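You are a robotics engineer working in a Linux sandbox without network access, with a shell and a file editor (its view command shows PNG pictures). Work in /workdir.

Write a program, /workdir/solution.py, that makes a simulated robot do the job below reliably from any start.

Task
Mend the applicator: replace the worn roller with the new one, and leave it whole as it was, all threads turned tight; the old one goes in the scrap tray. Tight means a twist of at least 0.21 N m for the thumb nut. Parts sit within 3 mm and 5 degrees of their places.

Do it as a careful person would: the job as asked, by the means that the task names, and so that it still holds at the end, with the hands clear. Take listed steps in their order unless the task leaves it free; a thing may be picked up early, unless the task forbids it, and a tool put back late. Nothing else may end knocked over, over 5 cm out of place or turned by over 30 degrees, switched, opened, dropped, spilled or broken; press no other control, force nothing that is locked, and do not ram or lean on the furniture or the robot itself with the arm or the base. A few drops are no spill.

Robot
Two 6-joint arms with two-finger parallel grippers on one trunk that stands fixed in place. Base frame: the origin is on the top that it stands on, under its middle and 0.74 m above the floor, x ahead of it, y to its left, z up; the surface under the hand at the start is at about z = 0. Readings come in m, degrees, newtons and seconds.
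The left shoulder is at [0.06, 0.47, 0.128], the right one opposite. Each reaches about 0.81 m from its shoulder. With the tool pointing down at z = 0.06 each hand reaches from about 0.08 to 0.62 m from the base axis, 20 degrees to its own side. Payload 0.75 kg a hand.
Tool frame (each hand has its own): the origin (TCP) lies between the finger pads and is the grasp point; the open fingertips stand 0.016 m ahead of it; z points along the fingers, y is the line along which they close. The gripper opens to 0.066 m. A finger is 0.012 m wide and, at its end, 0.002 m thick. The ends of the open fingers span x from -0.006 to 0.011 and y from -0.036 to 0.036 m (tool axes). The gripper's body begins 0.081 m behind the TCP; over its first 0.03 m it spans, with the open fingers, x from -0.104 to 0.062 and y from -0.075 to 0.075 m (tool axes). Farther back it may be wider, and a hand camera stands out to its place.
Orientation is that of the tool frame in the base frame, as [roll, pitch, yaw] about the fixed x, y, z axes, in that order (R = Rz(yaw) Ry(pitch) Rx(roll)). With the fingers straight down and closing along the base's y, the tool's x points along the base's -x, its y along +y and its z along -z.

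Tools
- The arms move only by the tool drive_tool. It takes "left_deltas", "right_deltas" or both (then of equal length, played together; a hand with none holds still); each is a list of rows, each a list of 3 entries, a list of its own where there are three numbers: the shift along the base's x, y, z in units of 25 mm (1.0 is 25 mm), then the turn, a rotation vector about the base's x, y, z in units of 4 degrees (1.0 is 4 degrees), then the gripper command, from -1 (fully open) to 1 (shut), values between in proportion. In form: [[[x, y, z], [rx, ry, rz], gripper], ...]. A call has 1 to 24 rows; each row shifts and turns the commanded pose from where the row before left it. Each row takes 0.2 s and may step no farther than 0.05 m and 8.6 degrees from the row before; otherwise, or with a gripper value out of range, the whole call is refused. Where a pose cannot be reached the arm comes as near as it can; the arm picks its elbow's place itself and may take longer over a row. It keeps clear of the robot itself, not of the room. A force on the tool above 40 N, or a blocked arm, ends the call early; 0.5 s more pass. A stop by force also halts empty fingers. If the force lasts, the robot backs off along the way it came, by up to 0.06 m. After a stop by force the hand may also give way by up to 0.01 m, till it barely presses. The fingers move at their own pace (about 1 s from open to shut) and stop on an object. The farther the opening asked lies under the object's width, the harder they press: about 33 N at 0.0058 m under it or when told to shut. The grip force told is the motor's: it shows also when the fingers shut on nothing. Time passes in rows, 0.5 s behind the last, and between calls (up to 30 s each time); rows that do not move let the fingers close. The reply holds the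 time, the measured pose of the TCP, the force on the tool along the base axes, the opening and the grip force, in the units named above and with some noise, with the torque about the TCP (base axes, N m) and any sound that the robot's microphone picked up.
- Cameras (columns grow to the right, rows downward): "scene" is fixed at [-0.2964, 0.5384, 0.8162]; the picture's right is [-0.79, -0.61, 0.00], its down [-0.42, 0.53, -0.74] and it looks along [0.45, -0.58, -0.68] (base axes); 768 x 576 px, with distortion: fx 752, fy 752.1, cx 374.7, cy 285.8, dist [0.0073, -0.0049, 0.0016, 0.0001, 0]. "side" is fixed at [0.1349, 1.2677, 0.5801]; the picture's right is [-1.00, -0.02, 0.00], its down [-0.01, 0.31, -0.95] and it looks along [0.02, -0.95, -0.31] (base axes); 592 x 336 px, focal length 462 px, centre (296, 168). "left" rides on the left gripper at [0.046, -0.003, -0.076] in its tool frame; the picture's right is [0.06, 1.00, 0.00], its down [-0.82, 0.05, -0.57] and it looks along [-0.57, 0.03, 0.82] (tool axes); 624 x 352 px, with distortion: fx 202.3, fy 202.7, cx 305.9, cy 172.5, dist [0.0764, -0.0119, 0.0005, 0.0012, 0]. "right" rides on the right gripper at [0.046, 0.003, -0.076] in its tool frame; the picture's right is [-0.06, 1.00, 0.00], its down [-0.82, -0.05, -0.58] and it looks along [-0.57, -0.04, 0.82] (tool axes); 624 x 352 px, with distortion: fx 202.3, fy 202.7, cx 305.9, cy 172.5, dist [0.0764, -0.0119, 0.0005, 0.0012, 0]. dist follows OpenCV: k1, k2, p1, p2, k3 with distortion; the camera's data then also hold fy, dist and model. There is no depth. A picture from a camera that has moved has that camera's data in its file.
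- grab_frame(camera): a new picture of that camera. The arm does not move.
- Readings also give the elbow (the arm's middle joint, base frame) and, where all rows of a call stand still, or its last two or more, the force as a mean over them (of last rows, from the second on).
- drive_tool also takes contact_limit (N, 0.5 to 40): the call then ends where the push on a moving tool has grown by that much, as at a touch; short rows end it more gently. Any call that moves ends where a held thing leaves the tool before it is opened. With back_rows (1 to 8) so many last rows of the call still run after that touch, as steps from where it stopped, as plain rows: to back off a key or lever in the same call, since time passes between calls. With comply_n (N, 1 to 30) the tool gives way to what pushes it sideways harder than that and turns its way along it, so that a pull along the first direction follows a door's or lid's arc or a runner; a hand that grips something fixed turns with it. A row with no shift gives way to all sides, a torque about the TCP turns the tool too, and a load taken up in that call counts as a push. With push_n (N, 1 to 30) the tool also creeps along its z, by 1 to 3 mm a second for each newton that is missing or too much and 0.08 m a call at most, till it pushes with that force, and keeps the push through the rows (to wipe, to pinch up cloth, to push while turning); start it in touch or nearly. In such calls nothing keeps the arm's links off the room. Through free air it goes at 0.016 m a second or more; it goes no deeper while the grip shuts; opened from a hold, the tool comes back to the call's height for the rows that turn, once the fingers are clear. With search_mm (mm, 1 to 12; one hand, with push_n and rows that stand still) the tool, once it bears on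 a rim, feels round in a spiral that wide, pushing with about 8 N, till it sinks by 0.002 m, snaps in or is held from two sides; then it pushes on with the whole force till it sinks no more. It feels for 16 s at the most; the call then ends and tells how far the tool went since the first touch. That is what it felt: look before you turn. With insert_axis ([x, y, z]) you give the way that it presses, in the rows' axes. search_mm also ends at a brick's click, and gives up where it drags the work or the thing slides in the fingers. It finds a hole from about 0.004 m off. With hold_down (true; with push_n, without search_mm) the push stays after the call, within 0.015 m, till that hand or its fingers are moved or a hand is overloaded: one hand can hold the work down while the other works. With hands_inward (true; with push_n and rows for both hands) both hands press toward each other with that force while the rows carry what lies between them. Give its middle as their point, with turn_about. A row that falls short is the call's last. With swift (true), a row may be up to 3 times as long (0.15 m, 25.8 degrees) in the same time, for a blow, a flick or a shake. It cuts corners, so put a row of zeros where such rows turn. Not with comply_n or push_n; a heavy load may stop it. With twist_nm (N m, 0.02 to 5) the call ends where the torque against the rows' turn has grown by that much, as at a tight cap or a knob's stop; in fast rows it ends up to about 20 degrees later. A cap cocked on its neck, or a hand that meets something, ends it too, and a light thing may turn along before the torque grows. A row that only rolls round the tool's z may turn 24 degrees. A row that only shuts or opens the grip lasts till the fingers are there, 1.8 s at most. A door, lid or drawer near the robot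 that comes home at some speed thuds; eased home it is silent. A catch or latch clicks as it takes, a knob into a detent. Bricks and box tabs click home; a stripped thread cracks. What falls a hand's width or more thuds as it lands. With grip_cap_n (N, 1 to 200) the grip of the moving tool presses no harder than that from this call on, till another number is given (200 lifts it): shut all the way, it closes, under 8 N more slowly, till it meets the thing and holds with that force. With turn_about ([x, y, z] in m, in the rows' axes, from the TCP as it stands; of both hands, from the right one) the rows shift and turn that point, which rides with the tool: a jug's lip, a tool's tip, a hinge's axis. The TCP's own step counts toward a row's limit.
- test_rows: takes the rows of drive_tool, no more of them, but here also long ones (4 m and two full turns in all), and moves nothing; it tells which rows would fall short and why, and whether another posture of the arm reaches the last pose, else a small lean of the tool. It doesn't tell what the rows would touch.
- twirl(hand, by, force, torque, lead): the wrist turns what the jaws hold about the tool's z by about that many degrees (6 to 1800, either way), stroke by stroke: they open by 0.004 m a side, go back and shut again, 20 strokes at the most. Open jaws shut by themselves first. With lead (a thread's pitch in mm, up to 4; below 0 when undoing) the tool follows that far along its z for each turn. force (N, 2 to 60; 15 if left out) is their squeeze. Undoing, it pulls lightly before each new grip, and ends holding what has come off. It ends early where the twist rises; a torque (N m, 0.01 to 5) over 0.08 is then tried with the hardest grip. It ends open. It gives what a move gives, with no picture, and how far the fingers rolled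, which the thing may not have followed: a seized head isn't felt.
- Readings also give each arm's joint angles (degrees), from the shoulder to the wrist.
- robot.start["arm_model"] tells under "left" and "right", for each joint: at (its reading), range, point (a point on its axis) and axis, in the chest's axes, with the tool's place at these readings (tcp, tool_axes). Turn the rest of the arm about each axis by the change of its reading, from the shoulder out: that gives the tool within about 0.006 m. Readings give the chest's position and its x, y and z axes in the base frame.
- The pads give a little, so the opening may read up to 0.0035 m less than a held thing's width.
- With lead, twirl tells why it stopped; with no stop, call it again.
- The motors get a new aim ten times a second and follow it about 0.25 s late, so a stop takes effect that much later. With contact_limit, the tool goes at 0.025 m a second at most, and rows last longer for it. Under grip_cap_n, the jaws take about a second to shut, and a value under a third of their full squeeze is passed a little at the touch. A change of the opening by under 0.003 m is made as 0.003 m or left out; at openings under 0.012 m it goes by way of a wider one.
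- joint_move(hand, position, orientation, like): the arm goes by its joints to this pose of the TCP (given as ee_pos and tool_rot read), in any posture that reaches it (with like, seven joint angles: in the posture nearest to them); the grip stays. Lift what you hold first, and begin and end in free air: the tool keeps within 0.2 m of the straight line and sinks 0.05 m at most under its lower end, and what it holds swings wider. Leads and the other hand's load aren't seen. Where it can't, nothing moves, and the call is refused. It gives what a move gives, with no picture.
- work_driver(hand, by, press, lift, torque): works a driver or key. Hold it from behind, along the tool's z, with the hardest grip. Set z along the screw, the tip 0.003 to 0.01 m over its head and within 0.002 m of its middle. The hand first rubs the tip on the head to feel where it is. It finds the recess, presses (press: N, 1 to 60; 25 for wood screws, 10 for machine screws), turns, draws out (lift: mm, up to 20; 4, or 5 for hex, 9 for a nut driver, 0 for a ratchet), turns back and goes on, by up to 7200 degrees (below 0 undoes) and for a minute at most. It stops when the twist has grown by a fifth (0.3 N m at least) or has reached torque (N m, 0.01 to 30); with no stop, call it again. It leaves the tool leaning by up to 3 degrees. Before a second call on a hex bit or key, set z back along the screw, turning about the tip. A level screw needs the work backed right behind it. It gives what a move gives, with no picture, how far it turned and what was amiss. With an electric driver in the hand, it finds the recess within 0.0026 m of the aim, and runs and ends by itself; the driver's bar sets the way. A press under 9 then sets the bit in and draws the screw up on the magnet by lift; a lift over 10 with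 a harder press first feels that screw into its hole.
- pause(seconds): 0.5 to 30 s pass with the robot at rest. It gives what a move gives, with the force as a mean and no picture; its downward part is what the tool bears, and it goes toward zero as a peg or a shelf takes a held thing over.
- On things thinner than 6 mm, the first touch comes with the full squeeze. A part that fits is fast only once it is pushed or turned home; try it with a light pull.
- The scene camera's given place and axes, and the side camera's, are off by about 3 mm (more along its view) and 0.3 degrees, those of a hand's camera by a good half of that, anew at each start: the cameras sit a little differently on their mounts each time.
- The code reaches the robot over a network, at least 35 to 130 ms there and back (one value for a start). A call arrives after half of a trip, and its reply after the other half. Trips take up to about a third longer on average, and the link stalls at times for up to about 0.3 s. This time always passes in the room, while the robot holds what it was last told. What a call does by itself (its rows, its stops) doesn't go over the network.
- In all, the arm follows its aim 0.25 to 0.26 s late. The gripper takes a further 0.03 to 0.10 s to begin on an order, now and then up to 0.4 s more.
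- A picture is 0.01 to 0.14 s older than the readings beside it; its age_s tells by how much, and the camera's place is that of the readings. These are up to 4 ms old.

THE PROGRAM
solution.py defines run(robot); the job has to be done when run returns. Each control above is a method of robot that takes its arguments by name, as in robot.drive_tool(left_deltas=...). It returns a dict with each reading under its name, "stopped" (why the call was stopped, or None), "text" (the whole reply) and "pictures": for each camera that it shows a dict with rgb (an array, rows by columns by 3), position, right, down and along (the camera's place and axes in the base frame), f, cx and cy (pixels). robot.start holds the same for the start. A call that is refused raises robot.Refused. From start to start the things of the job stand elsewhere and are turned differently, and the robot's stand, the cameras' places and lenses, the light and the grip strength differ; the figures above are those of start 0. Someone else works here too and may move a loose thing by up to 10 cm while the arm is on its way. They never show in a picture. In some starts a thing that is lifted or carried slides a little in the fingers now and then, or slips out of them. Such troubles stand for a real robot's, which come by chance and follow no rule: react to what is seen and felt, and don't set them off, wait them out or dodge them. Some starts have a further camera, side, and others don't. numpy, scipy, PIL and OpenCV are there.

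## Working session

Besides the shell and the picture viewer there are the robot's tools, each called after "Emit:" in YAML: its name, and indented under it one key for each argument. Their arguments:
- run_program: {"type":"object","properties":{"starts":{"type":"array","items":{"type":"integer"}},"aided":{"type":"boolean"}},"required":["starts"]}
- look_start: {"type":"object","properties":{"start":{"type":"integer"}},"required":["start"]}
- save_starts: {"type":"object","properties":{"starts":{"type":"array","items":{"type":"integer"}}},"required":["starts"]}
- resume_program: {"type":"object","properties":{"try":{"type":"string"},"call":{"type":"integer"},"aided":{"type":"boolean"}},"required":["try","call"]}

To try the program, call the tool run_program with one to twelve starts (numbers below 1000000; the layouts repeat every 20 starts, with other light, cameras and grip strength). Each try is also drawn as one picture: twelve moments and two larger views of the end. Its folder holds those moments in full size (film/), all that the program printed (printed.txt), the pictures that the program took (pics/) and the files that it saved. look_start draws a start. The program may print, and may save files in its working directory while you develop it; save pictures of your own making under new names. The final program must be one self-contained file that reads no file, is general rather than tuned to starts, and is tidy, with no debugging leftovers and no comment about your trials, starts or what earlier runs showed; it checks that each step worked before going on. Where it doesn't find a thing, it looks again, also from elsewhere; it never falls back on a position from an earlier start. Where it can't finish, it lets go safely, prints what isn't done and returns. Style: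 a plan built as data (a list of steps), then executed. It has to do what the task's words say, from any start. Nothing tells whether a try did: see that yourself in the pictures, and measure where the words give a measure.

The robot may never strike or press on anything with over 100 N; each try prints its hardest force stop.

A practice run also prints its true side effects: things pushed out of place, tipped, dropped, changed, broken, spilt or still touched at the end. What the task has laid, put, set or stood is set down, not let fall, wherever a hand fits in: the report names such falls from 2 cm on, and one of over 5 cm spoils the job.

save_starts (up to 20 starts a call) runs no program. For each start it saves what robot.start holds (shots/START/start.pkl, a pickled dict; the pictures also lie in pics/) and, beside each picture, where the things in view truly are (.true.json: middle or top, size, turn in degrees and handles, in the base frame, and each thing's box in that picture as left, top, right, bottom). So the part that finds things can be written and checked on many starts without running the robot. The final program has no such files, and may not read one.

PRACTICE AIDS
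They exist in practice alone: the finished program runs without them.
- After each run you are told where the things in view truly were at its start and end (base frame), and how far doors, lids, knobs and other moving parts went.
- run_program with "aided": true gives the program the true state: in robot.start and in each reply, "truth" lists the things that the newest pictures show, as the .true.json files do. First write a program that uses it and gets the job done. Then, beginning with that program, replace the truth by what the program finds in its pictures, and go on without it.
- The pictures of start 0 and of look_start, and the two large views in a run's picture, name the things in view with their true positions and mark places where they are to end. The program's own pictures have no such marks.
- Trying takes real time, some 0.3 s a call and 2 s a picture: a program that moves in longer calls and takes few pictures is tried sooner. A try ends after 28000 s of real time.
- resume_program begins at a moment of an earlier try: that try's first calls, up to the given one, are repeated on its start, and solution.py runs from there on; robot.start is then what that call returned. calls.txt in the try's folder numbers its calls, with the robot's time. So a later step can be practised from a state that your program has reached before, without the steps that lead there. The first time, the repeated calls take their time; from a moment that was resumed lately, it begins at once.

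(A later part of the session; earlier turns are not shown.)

```bash
cd /workdir && cat src/e_bench.py
```

```text
# ---------------------------------------------------------------- the bench and the things on it

CELL = 0.004
GRID = np.mgrid[-0.16:0.48:CELL, -0.6:0.6:CELL, 0:1].reshape(3, 160, 300).transpose(1, 2, 0)


def cell_of(points):
    """The places of points in GRID, as pixels of an image that has a value for each cell."""
    return ((points - GRID[0, 0]) / CELL)[..., 1::-1]


def room_in(free):
    """For each cell of GRID the distance to the nearest one that isn't free."""
    return CELL * cv2.distanceTransform(np.pad(free.astype(np.uint8), 1), cv2.DIST_L2, 5)[1:-1, 1:-1]


class Part(Body):
    """A loose thing; seat is its pose in the mended applicator."""

    def __init__(self, name, kind, seat=None):
        super().__init__(kind.solids, seat)
        self.name, self.kind, self.seat = name, kind, seat
        self.state = LOST if seat is None else SEATED
        self.fell = False       # whether it has yet to be picked up after a fall

    def middle(self):
        return carry(self.pose, (0, 0, self.kind.size[2] / 2))

    def guises(self, place):
        """The poses that look the same as a given one."""
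        over = place @ pose((0, 0, self.kind.size[2]), turn([0, 180, 0]))
        return [place, over] if self.kind in (ROLLER, WORN_ROLLER) else [place]

    def is_on_seat(self):
        leeway = (0.0025, 0.0025, 0.006 if self.kind is NUT else 0.0025)
        return self.seat is not None and tilt_of(self.pose) < 4 and (np.abs(gap(self.pose, self.seat)[:3]) < leeway).all()

    def is_on_pin(self):
        step = gap(self.pose, self.seat)
        return np.hypot(*step[:2]) < 0.006 and step[2] < entry_height(self) + 0.003

    def stands_on_table(self):
        return self.state == LOOSE and self.pose[2, 3] < 0.008 and tilt_of(self.pose) < 10


def entry_height(part):
    """How high over its seat a part meets the top of its pin or stud."""
    return (STUD_TOP if part.kind in (NUT, PLATE) else PIN_TOP) - part.seat[2, 3]


class Bench:
    """What the pictures have shown of the bench."""

    def __init__(self, shoulders):
        self.robot_bodies = [Body(TRUNK, pose())] + [Body(ARM_BASE, pose((*place, 0))) for place in shoulders]
        self.frame, self.parts = None, {}
        self.bare = np.zeros(GRID.shape[:2], bool)
        self.elbow_room = np.zeros(GRID.shape[:2], np.float32)     # distance to where unknown things may stand

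    def bodies(self, *but):
        known = [self.frame] * bool(self.frame) + [part for part in self.parts.values() if part.state != LOST]
        return [body for body in known + self.robot_bodies if body not in but]

    def landmarks(self):
        seated = [part for part in self.parts.values() if part.state == SEATED and part.kind is not NUT]
        return [self.frame] + seated

    def table_cells(self, view, points):
        """Which of the points on the table are in plain view, and which of them look like the table."""
        shade, tints, seen = view.probe(points, self.bodies())
        seen &= tints == TINT_NUMBER["table"]
        return seen, seen & (np.abs(shade - (-0.3, 0.005, 0.0)) < (0.75, 0.05, 0.03)).all(1)

    def map_table(self, view):
        eye = view.camera[:3, 3]
        cells = ~self.bare & (np.linalg.norm(GRID - eye, axis=-1) < 2 * eye[2])
        self.bare[cells] = self.table_cells(view, GRID[cells])[1]
        strange = ~self.bare & (clearance(self.bodies(), GRID + 0.003 * UP) > 0.012)
        self.elbow_room = room_in(1 - cv2.morphologyEx(strange.astype(np.uint8), cv2.MORPH_OPEN, np.ones((7, 7))))

    def is_bare(self, view, kind, place):
        """Whether nothing unknown shows where a thing is to be set down; if it does, the map learns of it."""
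        feet = carry(place, kind.footprint() + kind.size[2] / 2 * UP) * (1, 1, 0)
        cells = np.linalg.norm(GRID[:, :, None] - feet, axis=-1).min(-1) < kind.size[0] / 2 + 0.015
        seen, bare = self.table_cells(view, GRID[cells])
        strange = np.zeros(cells.shape, np.uint8)
        strange[cells] = seen & ~bare
        strange = cv2.morphologyEx(strange, cv2.MORPH_OPEN, np.ones((5, 5))) > 0
        self.bare &= ~strange
        return not strange.any()

    def free_places(self, part, near):
        """Upright poses for a part on bare table with room for the fingers, the nearest to a point first."""
        free = cv2.morphologyEx(self.bare.astype(np.uint8), cv2.MORPH_CLOSE, np.ones((3, 3)))
        for height in (0.003, 0.012):
            free &= clearance(self.bodies(part), GRID + height * UP) > 0
        room = room_in(free) - part.kind.size[0] / 2
        spots, options = GRID[::3, ::3].reshape(-1, 3), []
        detour = np.linalg.norm(spots[:, :2] - near[:2], axis=1)
        detour += 4 * np.maximum(0.125 - self.elbow_room[::3, ::3].ravel(), 0)
        for swing in [0] if part.kind.round else range(-75, 91, 15):
            yaw = swing + yaw_of(part.seat)
            feet = spots[:, None] + carry(upright((0, 0, 0), yaw), part.kind.footprint())
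            margin = sample(room, cell_of(feet)).min(1)
            beyond = np.maximum(feet[..., 0].max(1) - self.frame.pose[0, 3] - 0.13, 0)
            cost = detour + 6 * np.maximum(0.04 - margin, 0) + 5 * beyond + abs(swing) / 1500
            options += [(cost[n], n, yaw) for n in np.flatnonzero(margin > 0.015)]
        places = np.zeros((0, 3))
        for _, n, yaw in sorted(options)[:1500]:
            place = np.r_[spots[n, :2], yaw / 1000]
            if (np.linalg.norm(places - place, axis=1) > 0.01 + len(places) / 2000).all():
                places = np.vstack([places, place])
                yield upright(spots[n], yaw)

    def floor(self, *but):
        """For each cell of GRID the height of what a small thing would come to rest on."""
        heights = np.zeros(GRID.shape[:2], np.float32)
        for body in self.bodies(*but, *self.robot_bodies):
            local = carry(inverse(body.pose), GRID)
            for solid in body.solids if getattr(body, "state", None) != HELD else []:
                heights = np.maximum(heights, (solid.aside(local) < 0) * np.float32(body.pose[2, 3] + solid.high))
        return cv2.morphologyEx(heights, cv2.MORPH_OPEN, np.ones((5, 5)))

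    # -- finding things

    def sightings(self, view, kind, level, others, count):
        """The places on a level or floor where the picture has most of the colour and outline of a kind of thing."""
        places = GRID + np.asarray(level)[..., None] * UP
        shade, tints, seen = view.probe(places.reshape(-1, 3) + kind.size[2] / 2 * UP, others)
        own, expected = likeness(shade, TINT_NUMBER[kind.tint]) ** 0.5, likeness(shade, tints) ** 0.5
        match = (own / (own + expected + 0.1) * seen * (tints != TINT_NUMBER[kind.tint])).reshape(GRID.shape[:2])
        half = np.array(kind.size[:2]) / 2
        span = np.arange(-int(np.hypot(*half) / CELL) - 4, int(np.hypot(*half) / CELL) + 5) * CELL
        offsets = np.stack(np.meshgrid(span, span, indexing="ij"), -1)
        yaws, scores = [0] if kind.round else range(-90, 90, 6), []
        for yaw in yaws:
            outside = (np.abs(offsets @ turn([0, 0, yaw])[:2, :2]) - half).max(-1)
            inside, ring = outside < 0, (outside > 0.005) & (outside < 0.016)
            kernel = inside / inside.sum() - 0.7 * ring / ring.sum()
            scores.append(cv2.filter2D(match.astype(np.float32), -1, kernel, borderType=cv2.BORDER_CONSTANT))
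        scores = np.array(scores)
        for _ in range(count):
            turned, row, column = np.unravel_index(scores.argmax(), scores.shape)
            if scores.max() < 0.12:
                return
            yield upright(places[row, column], yaws[turned])
            scores[:, np.linalg.norm(GRID - GRID[row, column], axis=-1) < 1.5 * half[0]] = 0

    def slide_to_ends(self, view, plate, others):
        """The plate's pose slid along its length till its ends lie where its colour ends; its holes repeat."""
        along = np.arange(-0.3, 0.3, 0.002)
        points = carry(plate, np.c_[np.full(len(along), 0.012), along, np.full(len(along), PLATE.size[2])])
        shade, tints, seen = view.probe(points, others)
        own, expected = likeness(shade, TINT_NUMBER[PLATE.tint]) ** 0.5, likeness(shade, tints) ** 0.5
        eye = view.camera[:3, 3]
        seen &= cast(others, eye, unit(points - eye))[0] > np.linalg.norm(points - eye, axis=1)
        votes = (own / (own + expected + 0.05) - 0.4) * seen * (tints != TINT_NUMBER[PLATE.tint])
        shifts = along[np.abs(along) < 0.13]
        scores = (np.abs(along - shifts[:, None]) < PLATE.size[1] / 2) @ votes - 20 * np.abs(shifts)
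        return plate @ pose((0, shifts[scores.argmax()], 0))

    def match(self, view, part, guess, slack=0.006, lift=0.003, tilt=0.0, swing=5.0):
        """Fit a resting part to the picture from a guess; how well it fits (0 to 1), and its pose."""
        trial, others = Body(part.solids, guess), self.bodies(part)
        middle = carry(guess, (0, 0, part.kind.size[2] / 2))
        drift, tilt = np.radians(view.unsteady) * np.linalg.norm(middle - view.camera[:3, 3]), tilt + view.unsteady
        swing = 0.0 if part.kind.round and tilt_of(guess) < 10 else swing
        spread = slack + drift, slack + drift, lift + drift, tilt, tilt, swing
        fit = view.fit([trial], others, pose(middle), spread)
        if part.kind is PLATE:
            fitted, trial.pose = trial.pose, self.slide_to_ends(view, trial.pose, others)
            if apart(fitted, trial.pose) > 0.001:
                fit = view.fit([trial], others, pose(trial.pose[:3, 3]), spread, search=False)
        return fit.share * view.agreement(trial, others) * (fit.edges >= 10), trial.pose

    def confirm(self, view, part):
        """Whether a part shows about where it is believed to be; if so, its pose is corrected."""
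        leeway = dict(slack=0.001, swing=0.5) if part.state == SEATED else dict(tilt=5.0 * (part.pose[2, 3] > 0.01))
        score, place = self.match(view, part, part.pose, **leeway)
        if score > GOOD_MATCH:
            part.pose = place
        return score > GOOD_MATCH

    def stances(self, part, place):
        """The ways in which a part may rest at a place."""
        if part.kind is TRAY:
            return [place, spun(place, 90)]
        if part.kind is PLATE:
            return [spun(place, 180 * (abs(wrap(yaw_of(place) - yaw_of(part.pose))) > 90))]
        radius, length = part.kind.size[0] / 2, part.kind.size[2]
        lying = pose((-length / 2, 0, radius), turn([0, 90, 0]))
        return [place] + [spun(place, yaw) @ lying for yaw in range(0, 360, 30)]

    def hunt(self, view, part):
        """Seek a part anywhere in the picture: on its seat, on the table or on other things."""
        levels = [0.0] if part.kind is TRAY else [0.0, PIN_TOP] if part.kind is PLATE else [self.floor(part)]
        places = [place for level in levels for place in self.sightings(view, part.kind, level, self.bodies(part), 3)]
        guesses = [part.seat] * (part.seat is not None) + [guess for place in places for guess in self.stances(part, place)]
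        best = GOOD_MATCH, None
        for guess in guesses:
            if best[0] < 0.85:
                found = self.match(view, part, guess, slack=0.01, tilt=5.0 * (guess[2, 3] > 0.03), swing=12.0)
                best = max(best, found, key=lambda result: result[0])
        if best[1] is not None:
            part.pose = best[1]
            part.state = SEATED if part.is_on_seat() and not part.fell else LOOSE
        return best[1] is not None

    def find_applicator(self, view):
        """Seek the whole applicator by its side plate, and list its parts."""
        best, slant = (GOOD_MATCH, None), view.unsteady
        for bar in self.sightings(view, PLATE, PLATE_SEAT, self.robot_bodies, 2):
            for half_turn in (0, 180):
                frame = Body(FRAME, spun(raised(bar, -PLATE_SEAT), half_turn))
                plate = Body(PLATE.solids, raised(frame.pose, PLATE_SEAT))
                spread = np.r_[np.array([0.008, 0.008, 0.002]) + 0.005 * slant, slant, slant, 4.0]
                fit = view.fit([frame, plate], self.robot_bodies, plate.pose, spread)
                score = fit.share * view.agreement(frame, [plate] + self.robot_bodies)
                best = max(best, (score, frame.pose), key=lambda result: result[0])
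        if best[1] is None:
            return False
        self.frame = Body(FRAME, upright(best[1][:3, 3] * (1, 1, 0), yaw_of(best[1])))
        for name, kind, y, height in (
                ("side plate", PLATE, 0.0, PLATE_SEAT), ("first nut", NUT, -STUD_Y, NUT_SEAT),
                ("second nut", NUT, STUD_Y, NUT_SEAT), ("worn roller", WORN_ROLLER, -PIN_Y, ROLLER_SEAT),
                ("sound roller", ROLLER, PIN_Y, ROLLER_SEAT)):
            self.parts[name] = Part(name, kind, self.frame.pose @ pose((0, y, height)))
        self.parts.update({name: Part(name, kind) for name, kind in (("new roller", ROLLER), ("scrap tray", TRAY))})
        self.tell_rollers_apart(view)
        return True

    def tell_rollers_apart(self, view):
        """Decide by their colours which pin bears the worn roller; the new one is to take its place."""
        worn, sound = self.parts["worn roller"], self.parts["sound roller"]
        others = self.bodies(worn, sound)

        def score(*places):
            return sum(view.agreement(Body(part.solids, place), others) for part, place in zip((worn, sound), places))

        if score(sound.pose, worn.pose) > score(worn.pose, sound.pose):
            worn.pose, sound.pose = worn.seat, sound.seat = sound.seat, worn.seat
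        self.parts["new roller"].seat = worn.seat
```

```bash
cd /workdir && cat src/f_moves.py
```

```text
# ---------------------------------------------------------------- looking, fetching and setting down

SAFE_LEVEL = 0.13       # fingertips and loads travel above this height
SPINS = np.array([upright((0, 0, 0), yaw) for yaw in range(0, 360, 15)])
TRUNK_BERTH = 0.18      # how far from the trunk the tool goes round it
LOOKOUTS = [(0.14, 0.22, 90), (0.14, 0.42, 90), (0.17, 0.3, 0), (0.17, 0.3, 180), (0.06, 0.22, 170), (0.2, 0.2, -60)]
# ahead of the shoulder, inward from it, and the yaw of the right hand there


class Mover:
    """Both hands at the bench: they find parts and take them from place to place."""

    def __init__(self, robot):
        self.robot = robot
        self.hands = [Hand(robot, side) for side in ("right", "left")]
        self.bench = Bench([hand.chain.shoulder for hand in self.hands])

    def holder(self, part):
        return next((hand for hand in self.hands if hand.load is part), None)

    # -- travelling

    def route(self, hand, start, end):
        """Poses from start to end that keep the last joint in its range, and the tool off the trunk."""
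        joints = hand.angles_for(hand.eased(end)) - hand.angles_for(hand.eased(start))
        spin = joints[0] - joints[5]
        spin += wrap(yaw_of(end) - yaw_of(start) - spin)
        rest = gap(end, spun(start, spin))
        shares = np.linspace(0, 1, 2 + int(max(apart(start, end) / 0.06, abs(spin) / 33)))
        way = [shifted(spun(start, share * spin), share * rest) for share in shares]
        points = gripper_points(hand.opening)
        if hand.load:
            points = np.vstack([points, carry(hand.held, 1.1 * hand.load.kind.footprint())])
        room = [self.bench.robot_bodies[0].distance(carry(tool, points)).min() for tool in way]
        if min(room) < min(0.02, room[0], room[-1]) - 0.002:
            outward = [np.maximum(TRUNK_BERTH / np.hypot(*tool[:2, 3]) - 1, 0) * tool[:3, 3] * (1, 1, 0) for tool in way]
            way = [start] + [pose(shift) @ tool for shift, tool in zip(outward, way)] + [end]
        return [hand.eased(tool) for tool in way]

    def travel(self, hand, goal):
        """Go to a pose over the top of everything, with the other hand out of the way."""
        if goal is not hand.home:
            for other in self.hands:
                if other is not hand:
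                    self.go_home(other)
        step, way = gap(goal, hand.tool), []
        if np.hypot(*step[:2]) > 0.02 or np.linalg.norm(step[3:]) > 15:
            level = SAFE_LEVEL + (hand.load.kind.hold if hand.load else FINGER_REACH)
            way = self.route(hand, *(raised(tool, max(0.0, level - tool[2, 3])) for tool in (hand.tool, goal)))
        hand.follow(way + [hand.eased(goal)])

    def go_home(self, hand):
        if apart(hand.tool, hand.home) > 0.03:
            self.travel(hand, hand.home)

    # -- looking

    def look(self, hand):
        """Take a picture, and learn from it where the hand truly is and how its load lies."""
        view = hand.view()
        if self.bench.frame:
            landmarks = self.bench.landmarks()
            hand.sight(view, landmarks, self.bench.bodies(*landmarks))
        if hand.load and not hand.see_load(view, self.bench.bodies(hand.load)):
            raise Trouble(f"the {hand.load.name} doesn't show in the fingers")
        self.bench.map_table(view)
        return view

    def overview(self):
        for hand in self.hands:
            self.go_home(hand)
        picture = self.robot.grab_frame(camera="scene")["pictures"]["scene"]
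        view = View(picture, stated_pose(picture))
        self.bench.map_table(view)
        return view

    def tour(self):
        """Pictures of the bench: from over a hand at work, from the scene camera, then from one lookout after another."""
        for hand in self.hands:
            if apart(hand.tool, hand.home) > 0.03:
                hand.follow([hand.eased(raised(hand.tool, max(0.0, 0.17 - hand.tool[2, 3])))])
                yield self.look(hand)
        yield self.overview()
        for hand in self.hands:
            inward = -np.sign(hand.chain.shoulder[1])
            for ahead, aside, yaw in LOOKOUTS:
                self.travel(hand, fingers_down((*(hand.chain.shoulder + (ahead, aside * inward)), 0.21), yaw * inward))
                yield self.look(hand)

    def locate(self, part):
        if part.state == LOST and not any(self.bench.hunt(view, part) for view in self.tour()):
            raise Trouble(f"the {part.name} is nowhere to be seen")

    def verify(self, view, part):
        """Check that a part is still where it was, and correct its pose."""
        if not self.bench.confirm(view, part):
            part.state = LOST
            self.bench.hunt(view, part)
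            raise Trouble(f"the {part.name} is not where it was")

    # -- choosing grips and places

    def tool_for(self, hand, part, place, held):
        """The roomiest pose of the tool that has the part at a place, or None if there is none."""
        level = upright((0, 0, 0), np.degrees(np.arctan2(place[2, 1], place[2, 0])))
        tools = (place @ level @ SPINS if part.kind.round else place[None]) @ inverse(held)
        tools = [tool for tool in tools[tools[:, 2, 2] < -0.6] if hand.chain.span(tool) < hand.chain.length]
        if not tools:
            return None
        outline = gripper_points(part.kind.opening)
        points = np.array([carry(tool, outline) for tool in tools])
        above_table = points[:, outline[:, 2] < FINGER_REACH, 2].min(1) > 0.004     # the very tips may touch it
        room = clearance(self.bench.bodies(part), points).min(1) * above_table
        over_unknown = (sample(self.bench.elbow_room, cell_of(points)) < CELL).mean(1)
        wrist = np.abs([wrap(yaw_of(tool) - hand.chain.bearing(tool)) for tool in tools])
        askew = np.abs([tool[2, 1] for tool in tools])
        for n in np.argsort(0.3 * over_unknown + 5e-5 * wrist + 0.03 * askew - np.minimum(room, 0.02)):
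            if room[n] > 0.002 and hand.can_work_at(tools[n]):
                return tools[n]
        return None

    def grip_for(self, part, origin, place, stopovers):
        """The hand, hold and tool pose with which a part can get from its origin to the place, or None."""
        for held, guise, hand in product(part.kind.holds(plain=not stopovers), part.guises(origin), self.hands):
            tool = self.tool_for(hand, part, guise, held)
            if tool is not None:
                onward = (self.stopover(hand, part, held, place, stopovers - 1) if stopovers
                          else self.tool_for(hand, part, place, held))
                if onward is not None:
                    return hand, held, tool
        return None

    def stopover(self, hand, part, held, place, further):
        """Where the hand can set a part down for it to go on to the place with further stopovers, or None."""
        near = (part.pose + (hand.home if place is None or part.kind in (NUT, PLATE) else place)) / 2
        for spot in self.bench.free_places(part, near[:3, 3]):
            for rest in self.bench.stances(part, spot) if further and part.kind.round else [spot]:
                if (self.tool_for(hand, part, rest, held) is not None
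                        and (place is None or self.grip_for(part, rest, place, further))):
                    return rest
        return None

    def make_room(self, part):
        """Study a part that no hand can get at, and its neighbours; take the nearest loose one away."""
        hand = min(self.hands, key=lambda hand: np.linalg.norm(hand.chain.shoulder - part.middle()[:2]))
        outward = unit(part.middle()[:2])
        spot = outward * max(np.linalg.norm(part.middle()[:2]) + 0.03, TRUNK_BERTH)
        hand.opening = FULL_OPENING
        self.travel(hand, fingers_down((*spot, 0.16), np.degrees(np.arctan2(*-outward[::-1]))))
        view = self.look(hand)
        near = [other for other in self.bench.parts.values()
                if other.state == LOOSE and other.kind is not TRAY and part.distance(other.middle()) < 0.07]
        for other in near:
            self.verify(view, other)
        for other in sorted(near, key=lambda other: part.distance(other.middle())):
            if other is not part and self.grip_for(other, other.pose, other.seat, 1):
                return self.park(self.pick_up(other, other.seat), other.seat)

    # -- picking up and setting down

    def pick_up(self, part, place):
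        """Take a part, if possible so that it can go straight to the place."""
        grip = next(filter(None, (self.grip_for(part, part.pose, place, count) for count in range(3))), None)
        if grip is None:
            self.make_room(part)
            raise Trouble(f"no hand could get at the {part.name}")
        hand, held, tool = grip
        part.pose, grasp = tool @ held, inverse(held)
        hover = part.kind.size[2] - part.kind.hold + FINGER_REACH + 0.025
        hand.opening = part.kind.opening
        self.travel(hand, raised(part.pose @ grasp, hover))
        self.verify(self.look(hand), part)
        hand.follow([raised(part.pose @ grasp, hover - 0.012)])
        if not hand.creep(part.pose @ grasp, stride=0.012):
            hand.back_out(f"met something on its way to the {part.name}")
        self.verify(self.look(hand), part)
        hand.align(part.pose @ grasp, 0.0018, lever=0.06)
        if hand.miss(part.pose @ grasp)[2] < 0:
            hand.creep(part.pose @ grasp)
        hand.set_opening(SHUT)
        if not hand.grips(part):
            raise Trouble(f"the fingers missed the {part.name}")
        lift = 0.008 + entry_height(part) * part.is_on_pin()
        hand.take(part)
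        if not hand.creep(raised(hand.tool, lift), stride=0.01, limit=25.0):
            raise Trouble(f"the {part.name} is stuck")
        return hand

    def hover_over(self, hand, place, height):
        """Carry the load to a height over a place and look; the view, and the load's pose when it is there."""
        tool = self.tool_for(hand, hand.load, place, hand.held)
        if tool is None:
            raise Trouble(f"there is no room to put the {hand.load.name} down")
        place = tool @ hand.held
        self.travel(hand, raised(tool, height))
        return self.look(hand), place

    def set_down(self, hand, place):
        """Lower the load till it is felt to rest at the place below it, and let go."""
        part, tool = hand.load, place @ inverse(hand.held)
        hand.follow([raised(tool, 0.055), raised(tool, 0.025)], pace=0.02)
        if hand.creep(raised(tool, 0.005), stride=0.01):
            hand.creep(raised(tool, -0.02), stride=0.003, limit=6.0)
        if part.pose[2, 3] - place[2, 3] > 0.012:
            raise Trouble(f"the {part.name} came to rest too high")
        self.release(hand, LOOSE, pose((*part.pose[:2, 3], place[2, 3]), place[:3, :3]))

    def release(self, hand, state, place):
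        part = hand.load
        hand.let_go(state)
        part.pose = place
        hand.follow([hand.eased(raised(hand.tool, part.kind.size[2] - part.kind.hold + FINGER_REACH + 0.025))], pace=0.02)
        self.verify(self.look(hand), part)

    def park(self, hand, place=None):
        """Set the load down on the table, within reach of a hand that can take it on to the place."""
        part, tour = hand.load, self.tour()
        for _ in range(6):
            spots = (self.stopover(hand, part, hand.held, place, further) for further in range(2))
            spot = next((spot for spot in spots if spot is not None), None)
            if spot is None:
                next(tour)
                continue
            view, spot = self.hover_over(hand, spot, 0.075)
            if self.bench.is_bare(view, part.kind, spot):
                return self.set_down(hand, spot)
        raise Trouble(f"there is no free place for the {part.name}")

    def bring(self, part, place):
        """Get a part into a hand that can fit it at the place, by way of the table if need be."""
        for _ in range(5):
            hand = self.holder(part) or self.pick_up(part, place)
            if hand.holds_squarely() and self.tool_for(hand, part, place, hand.held) is not None:
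                return hand
            self.park(hand, place)
        raise Trouble(f"the {part.name} can't be brought to its place")

    def recover(self):
        """After trouble: let go of what is stuck or wrongly gripped, and lift the hands clear."""
        for hand in self.hands:
            if not hand.load and hand.opening == SHUT:
                hand.set_opening(min(hand.width + 0.016, FULL_OPENING))
            if hand.tool[2, 3] < 0.16 and not hand.creep(hand.eased(raised(hand.tool, 0.03)), stride=0.012, limit=25.0):
                if hand.load and hand.load.is_on_pin():
                    hand.let_go(SEATED if hand.load.kind is NUT else LOST)
```

```bash
cd /workdir && cat src/g_job.py; cat build.py; cat lg.sh; cat sh.py
```

```text
# ---------------------------------------------------------------- the job

WRIST_END = 165.0       # the last joint turns from here to the opposite angle in one stroke
STROKE_OPENING = 0.045
SEATED_TWIST, TIGHT_TWIST = 0.12, 0.42      # N m; the latter leaves a margin for the wrist's friction
AIM_OFFSETS = [(0, 0), (0, 0), (1, 0), (-1, 0), (0, 1), (0, -1)]    # mm, for one attempt after another
TRIES = 8


class Job(Mover):
    """The steps of the repair.  Each can be begun again after trouble."""

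    def survey(self):
        for hand in self.hands:
            hand.swing(hand.home)
        if not any(self.bench.frame or self.bench.find_applicator(view) for view in self.tour()):
            raise Trouble("the applicator is nowhere to be seen")
        for view in [self.overview()] + [self.look(hand) for hand in self.hands]:
            for part in self.bench.parts.values():
                if part.state == LOST:
                    self.bench.hunt(view, part)

    def lay_aside(self, part):
        if part.state == SEATED and part.kind is NUT:
            self.unscrew(part)
        if not part.stands_on_table():
            self.park(self.holder(part) or self.pick_up(part, part.seat), part.seat)

    def inspect_rollers(self, worn):
        hand = self.fitter(worn)
        self.travel(hand, fingers_down(worn.seat[:3, 3] + 0.13 * UP, yaw_of(worn.seat) + 90))
        view = self.look(hand)
        self.bench.tell_rollers_apart(view)
        self.verify(view, worn)

    def scrap(self, part, tray):
        if part.state == LOOSE and not part.fell and lies_in(part, tray):
            return
        place = upright(tray.pose[:3, 3] + TRAY_FLOOR * UP)
        hand = self.bring(part, place)
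        view, place = self.hover_over(hand, place, 0.075)
        self.verify(view, tray)
        place[:3, 3] = tray.pose[:3, 3] + TRAY_FLOOR * UP
        hand.settle(raised(place @ inverse(hand.held), 0.075))
        self.set_down(hand, place)
        if not lies_in(part, tray):
            raise Trouble(f"the {part.name} is not in the tray")

    # -- fitting parts onto pins and studs

    def fitter(self, part):
        return min(self.hands, key=lambda hand: np.linalg.norm(hand.chain.shoulder - part.seat[:2, 3]))

    def line_up(self, hand, place, offset):
        """Bring the load just over its pin or stud, by eye; the tool's pose with the load at the place."""
        part = hand.load
        place = pose(np.r_[offset, 0] * 1e-3) @ place
        height, lever = entry_height(part) + 0.003, 0.0 if part.kind.round else STUD_Y
        for tried in range(5):
            goal = raised(place @ inverse(hand.held), height)
            miss = hand.miss(goal)
            if np.hypot(*miss[3:5]) > 1.5 or np.hypot(*miss[:2]) > 0.003:
                hand.creep(raised(hand.tool, max(miss[2] + 0.005, 0.0)))
                hand.follow([raised(goal, 0.015)])
            elif tried and max(np.hypot(*miss[:2]), abs(np.radians(miss[5])) * lever) < 0.0007:
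                break
            if abs(hand.miss(goal)[2]) > 0.0025:
                hand.creep(goal)
            else:
                hand.align(goal, 0.0005, lever)
            self.look(hand)
        return place @ inverse(hand.held)

    def slide_on(self, part):
        """Slide a roller or the plate down its pins to its seat."""
        if part.state != SEATED:
            hand = self.bring(part, part.seat)
            place = self.hover_over(hand, part.seat, entry_height(part) + 0.02)[1]
            for offset in AIM_OFFSETS:
                hand.creep(raised(self.line_up(hand, place, offset), -0.001), stride=0.005 if part.kind is PLATE else 0.008)
                if part.pose[2, 3] - place[2, 3] < 0.0025:
                    self.release(hand, SEATED, place)
                    break
            else:
                raise Trouble(f"the {part.name} does not go on")
        if not part.is_on_seat():
            part.state = LOOSE
            raise Trouble(f"the {part.name} is not on its seat")

    # -- the thumb nuts

    def over_nut(self, hand, nut, wrist):
        """The tool's pose on a nut that is on its stud, with the last joint at an angle."""
        return hand.wound(fingers_down((*nut.seat[:2, 3], nut.pose[2, 3] + NUT.hold), yaw_of(hand.tool)), wrist)

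    def reach_nut(self, hand, nut, wrist):
        hand.opening = NUT.opening
        self.travel(hand, raised(self.over_nut(hand, nut, wrist), 0.035))
        self.look(hand)
        hand.follow([raised(self.over_nut(hand, nut, wrist), 0.022)])
        self.verify(self.look(hand), nut)
        if not hand.creep(self.over_nut(hand, nut, wrist)):
            raise Trouble(f"the fingers met something on their way to the {nut.name}")
        self.look(hand)

    def grip_nut(self, hand, nut, wrist):
        """Wind the open hand back to an angle of the last joint, and shut it on the nut."""
        if abs(hand.angles[5] - wrist) > 10:
            hand.set_opening(STROKE_OPENING)
            lean = hand.miss(self.over_nut(hand, nut, hand.angles[5])) * (0, 0, 0, 1, 1, 0)
            if np.linalg.norm(lean) > 1.5:
                hand.drive([0.8 * lean])
            hand.roll(hand.angles[5] - wrist, rise=hand.miss(self.over_nut(hand, nut, hand.angles[5]))[2])
        hand.align(self.over_nut(hand, nut, hand.angles[5]), 0.0015)
        hand.set_opening(SHUT)
        if not hand.grips(nut):
            raise Trouble(f"the fingers missed the {nut.name}")

    def turn_nut(self, hand, nut, angle, **options):
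        """Turn the gripped nut, anticlockwise from above, and follow its thread."""
        before, lead = hand.angles[5], THREAD_PITCH / 360
        height = hand.miss(self.over_nut(hand, nut, before))[2]
        hand.roll(angle, rise=lead * angle + np.clip(height, -0.0015, 0.0015), **options)
        lift = np.clip(nut.pose[2, 3] + lead * (before - hand.angles[5]), NUT_SEAT, STUD_TOP) - nut.pose[2, 3]
        nut.pose = raised(nut.pose, lift)

    def comes_off(self, hand):
        """Pull lightly at the gripped nut; if its thread holds, give way again."""
        height, force, pulled = hand.tool[2, 3], hand.force[2], 0.0
        for step in (0.006, 0.004, 0.004, 0.004):
            hand.drive([np.r_[0, 0, step, 0, 0, 0], STILL])
            pulled += step
            if hand.tool[2, 3] - height > 0.005:
                return True
            if force - hand.force[2] > 18:
                break
        hand.drive([np.r_[0, 0, -pulled, 0, 0, 0]])
        return False

    def unscrew(self, nut):
        hand = self.fitter(nut)
        self.reach_nut(hand, nut, WRIST_END)
        for _ in range(14):
            self.grip_nut(hand, nut, WRIST_END)
            self.turn_nut(hand, nut, 2 * WRIST_END)
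            held = inverse(hand.tool) @ pose(np.r_[hand.tool[:2, 3], nut.pose[2, 3]], nut.pose[:3, :3])
            if STUD_TOP - nut.pose[2, 3] < 0.003 and self.comes_off(hand):
                nut.pose = hand.tool @ held
                hand.take(nut)
                return
        raise Trouble(f"the {nut.name} does not come off")

    def start_nut(self, nut):
        """Set a nut on its stud and turn it till its thread holds."""
        hand = self.bring(nut, nut.seat)
        tool = hand.wound(self.tool_for(hand, nut, nut.seat, hand.held), -WRIST_END)
        place = tool @ hand.held
        self.travel(hand, raised(tool, entry_height(nut) + 0.02))
        self.look(hand)
        for offset in AIM_OFFSETS:
            if not hand.holds_squarely():
                break
            hand.creep(raised(self.line_up(hand, place, offset), entry_height(nut)))
            hand.drive([STILL] * 6, push_n=4)
            hand.roll(-2 * WRIST_END, push_n=4)
            if not self.comes_off(hand):
                hand.load, nut.state = None, SEATED
                nut.pose = raised(nut.seat, entry_height(nut) - THREAD_PITCH)
                return
            hand.roll(hand.angles[5] + WRIST_END, rise=0.004)
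        raise Trouble(f"the thread of the {nut.name} does not take")

    def nip_up(self, hand, nut):
        """Turn a nut that meets resistance in small steps; True once it is tight."""
        start, twists = hand.tool, [0.0]
        while hand.angles[5] < WRIST_END and apart(hand.tool, start) < 0.002 and len(twists) < 26:
            hand.roll(-3.0)
            twists.append(hand.twist)
            if min(twists[-2:]) > TIGHT_TWIST - 0.04 and twists[-1] > TIGHT_TWIST:
                return True
        return False

    def screw_on(self, nut):
        if nut.state != SEATED:
            self.start_nut(nut)
        hand = self.fitter(nut)
        if apart(hand.tool, self.over_nut(hand, nut, 0.0)) > 0.008:
            self.reach_nut(hand, nut, -WRIST_END)
        for _ in range(14):
            self.grip_nut(hand, nut, -WRIST_END)
            near_seat = nut.pose[2, 3] - NUT_SEAT < 0.003
            self.turn_nut(hand, nut, -2 * WRIST_END, pace=15.0 if near_seat else 23.9, twist_nm=SEATED_TWIST)
            if hand.stopped and self.nip_up(hand, nut):
                break
        else:
            raise Trouble(f"the {nut.name} does not get tight")
        hand.roll(4.0)
        hand.set_opening(NUT.opening)
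        hand.follow([raised(hand.tool, 0.03)], pace=0.015)
        self.verify(self.look(hand), nut)
        if apart(nut.pose, nut.seat) > 0.002:
            raise Trouble(f"the {nut.name} is stiff before it reaches the plate")

    def finish(self, worn, tray):
        view = self.overview()
        for part in (tray, worn):
            if not self.bench.confirm(view, part):
                part.state = LOST
                self.locate(part)
        self.scrap(worn, tray)
        for hand in self.hands:
            self.go_home(hand)

    # -- running the plan

    def attempt(self, step):
        parts = [self.bench.parts[name] for name in step.parts]
        for hand in self.hands:
            hand.dead_ends = []
        for tried in range(TRIES):
            try:
                if tried:
                    self.recover()
                for part in parts:
                    self.locate(part)
                step.action(self, *parts)
                return True
            except (Trouble, self.robot.Refused) as trouble:
                print(f"Trouble in the step to {step.what}: {trouble}")
        return False

    def withdraw(self):
        """Put down what the hands hold, on a free place or else on what lies below, and take them away."""
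        for hand in sorted(self.hands, key=lambda hand: hand.load is None):
            with suppress(Trouble, self.robot.Refused):
                self.recover()
                if hand.load:
                    self.park(hand)
            with suppress(Trouble, self.robot.Refused):
                if hand.load:
                    hand.creep(raised(hand.tool, -hand.load.pose[2, 3]), stride=0.005)
                    hand.let_go(LOST)
                self.go_home(hand)


def lies_in(part, tray):
    return bool((np.abs(carry(inverse(tray.pose), part.middle())) < (0.045, 0.05, 0.04)).all())


@dataclass
class Step:
    what: str
    action: callable
    parts: tuple = ()


PLAN = [
    Step("find the applicator", Job.survey),
    Step("unscrew the first thumb nut and lay it aside", Job.lay_aside, ("first nut",)),
    Step("unscrew the second thumb nut and lay it aside", Job.lay_aside, ("second nut",)),
    Step("lift the side plate off and lay it aside", Job.lay_aside, ("side plate",)),
    Step("make sure which roller is the worn one", Job.inspect_rollers, ("worn roller",)),
    Step("put the worn roller in the scrap tray", Job.scrap, ("worn roller", "scrap tray")),
    Step("slide the new roller onto the free pin", Job.slide_on, ("new roller",)),
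    Step("put the side plate back", Job.slide_on, ("side plate",)),
    Step("screw the first thumb nut on tight", Job.screw_on, ("first nut",)),
    Step("screw the second thumb nut on tight", Job.screw_on, ("second nut",)),
    Step("take the hands clear and check the result", Job.finish, ("worn roller", "scrap tray")),
]


def run(robot):
    job = Job(robot)
    for number, step in enumerate(PLAN):
        if not job.attempt(step):
            job.withdraw()
            print("Not done: " + "; ".join(left.what for left in PLAN[number:]) + ".")
            return
    print("The applicator is mended, and the worn roller is in the scrap tray.")
import glob,sys
def build(out='/workdir/lib.py'):
    open(out,'w').write(''.join(open(f).read() for f in ORDER()).rstrip('\n')+'\n')
def ORDER():
    return ['/workdir/src/'+n+'.py' for n in open('/workdir/src/order.txt').read().split()]
if __name__=='__main__': build(*sys.argv[1:])
#!/bin/bash
# lg.sh run from to : log lines of those calls
awk -v a=$2 -v b=$3 '{n=substr($1,2)+0} n>=a && n<=b' /workdir/runs/$1/log.txt | sed -e 's/  */ /g' -e 's/\[ /[/g' -e 's/ \]/]/g' | cut -c1-${4:-200}
import sys,dev,numpy as np,re
L=dev.log('runs/'+sys.argv[1])
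for n in range(int(sys.argv[2]),int(sys.argv[3])+1):
    name,kw,r=L[n]
    if isinstance(r,str): print(n,name,'REFUSED',r); continue
    side='left' if 'left_deltas' in kw or kw.get('hand')=='left' else 'right'
    if name=='grab_frame': print(n,'pic',kw['camera']); continue
    rows=kw.get(side+'_deltas',[])
    d=(np.sum([x[0] for x in rows],0)*25).round(1) if rows else ''; t=(np.sum([x[1] for x in rows],0)*4).round(1) if rows else ''
    ex=' | '.join(l for l in r['text'].split('\n') if not re.match(r'(left_|right_|chest|clock)',l))
    print(n,side[0],len(rows),d,t,{k:v for k,v in kw.items() if 'deltas' not in k} or '','->',(np.array(r[side+'_ee_pos'])*1e3).round(1),r[side+'_tool_rot'],'q',np.delete(r[side+'_joint angles'],2).round(0),'F',r[side+'_force'],'w',r[side+'_width'],ex[:int(sys.argv[4]) if len(sys.argv)>4 else 150])
```

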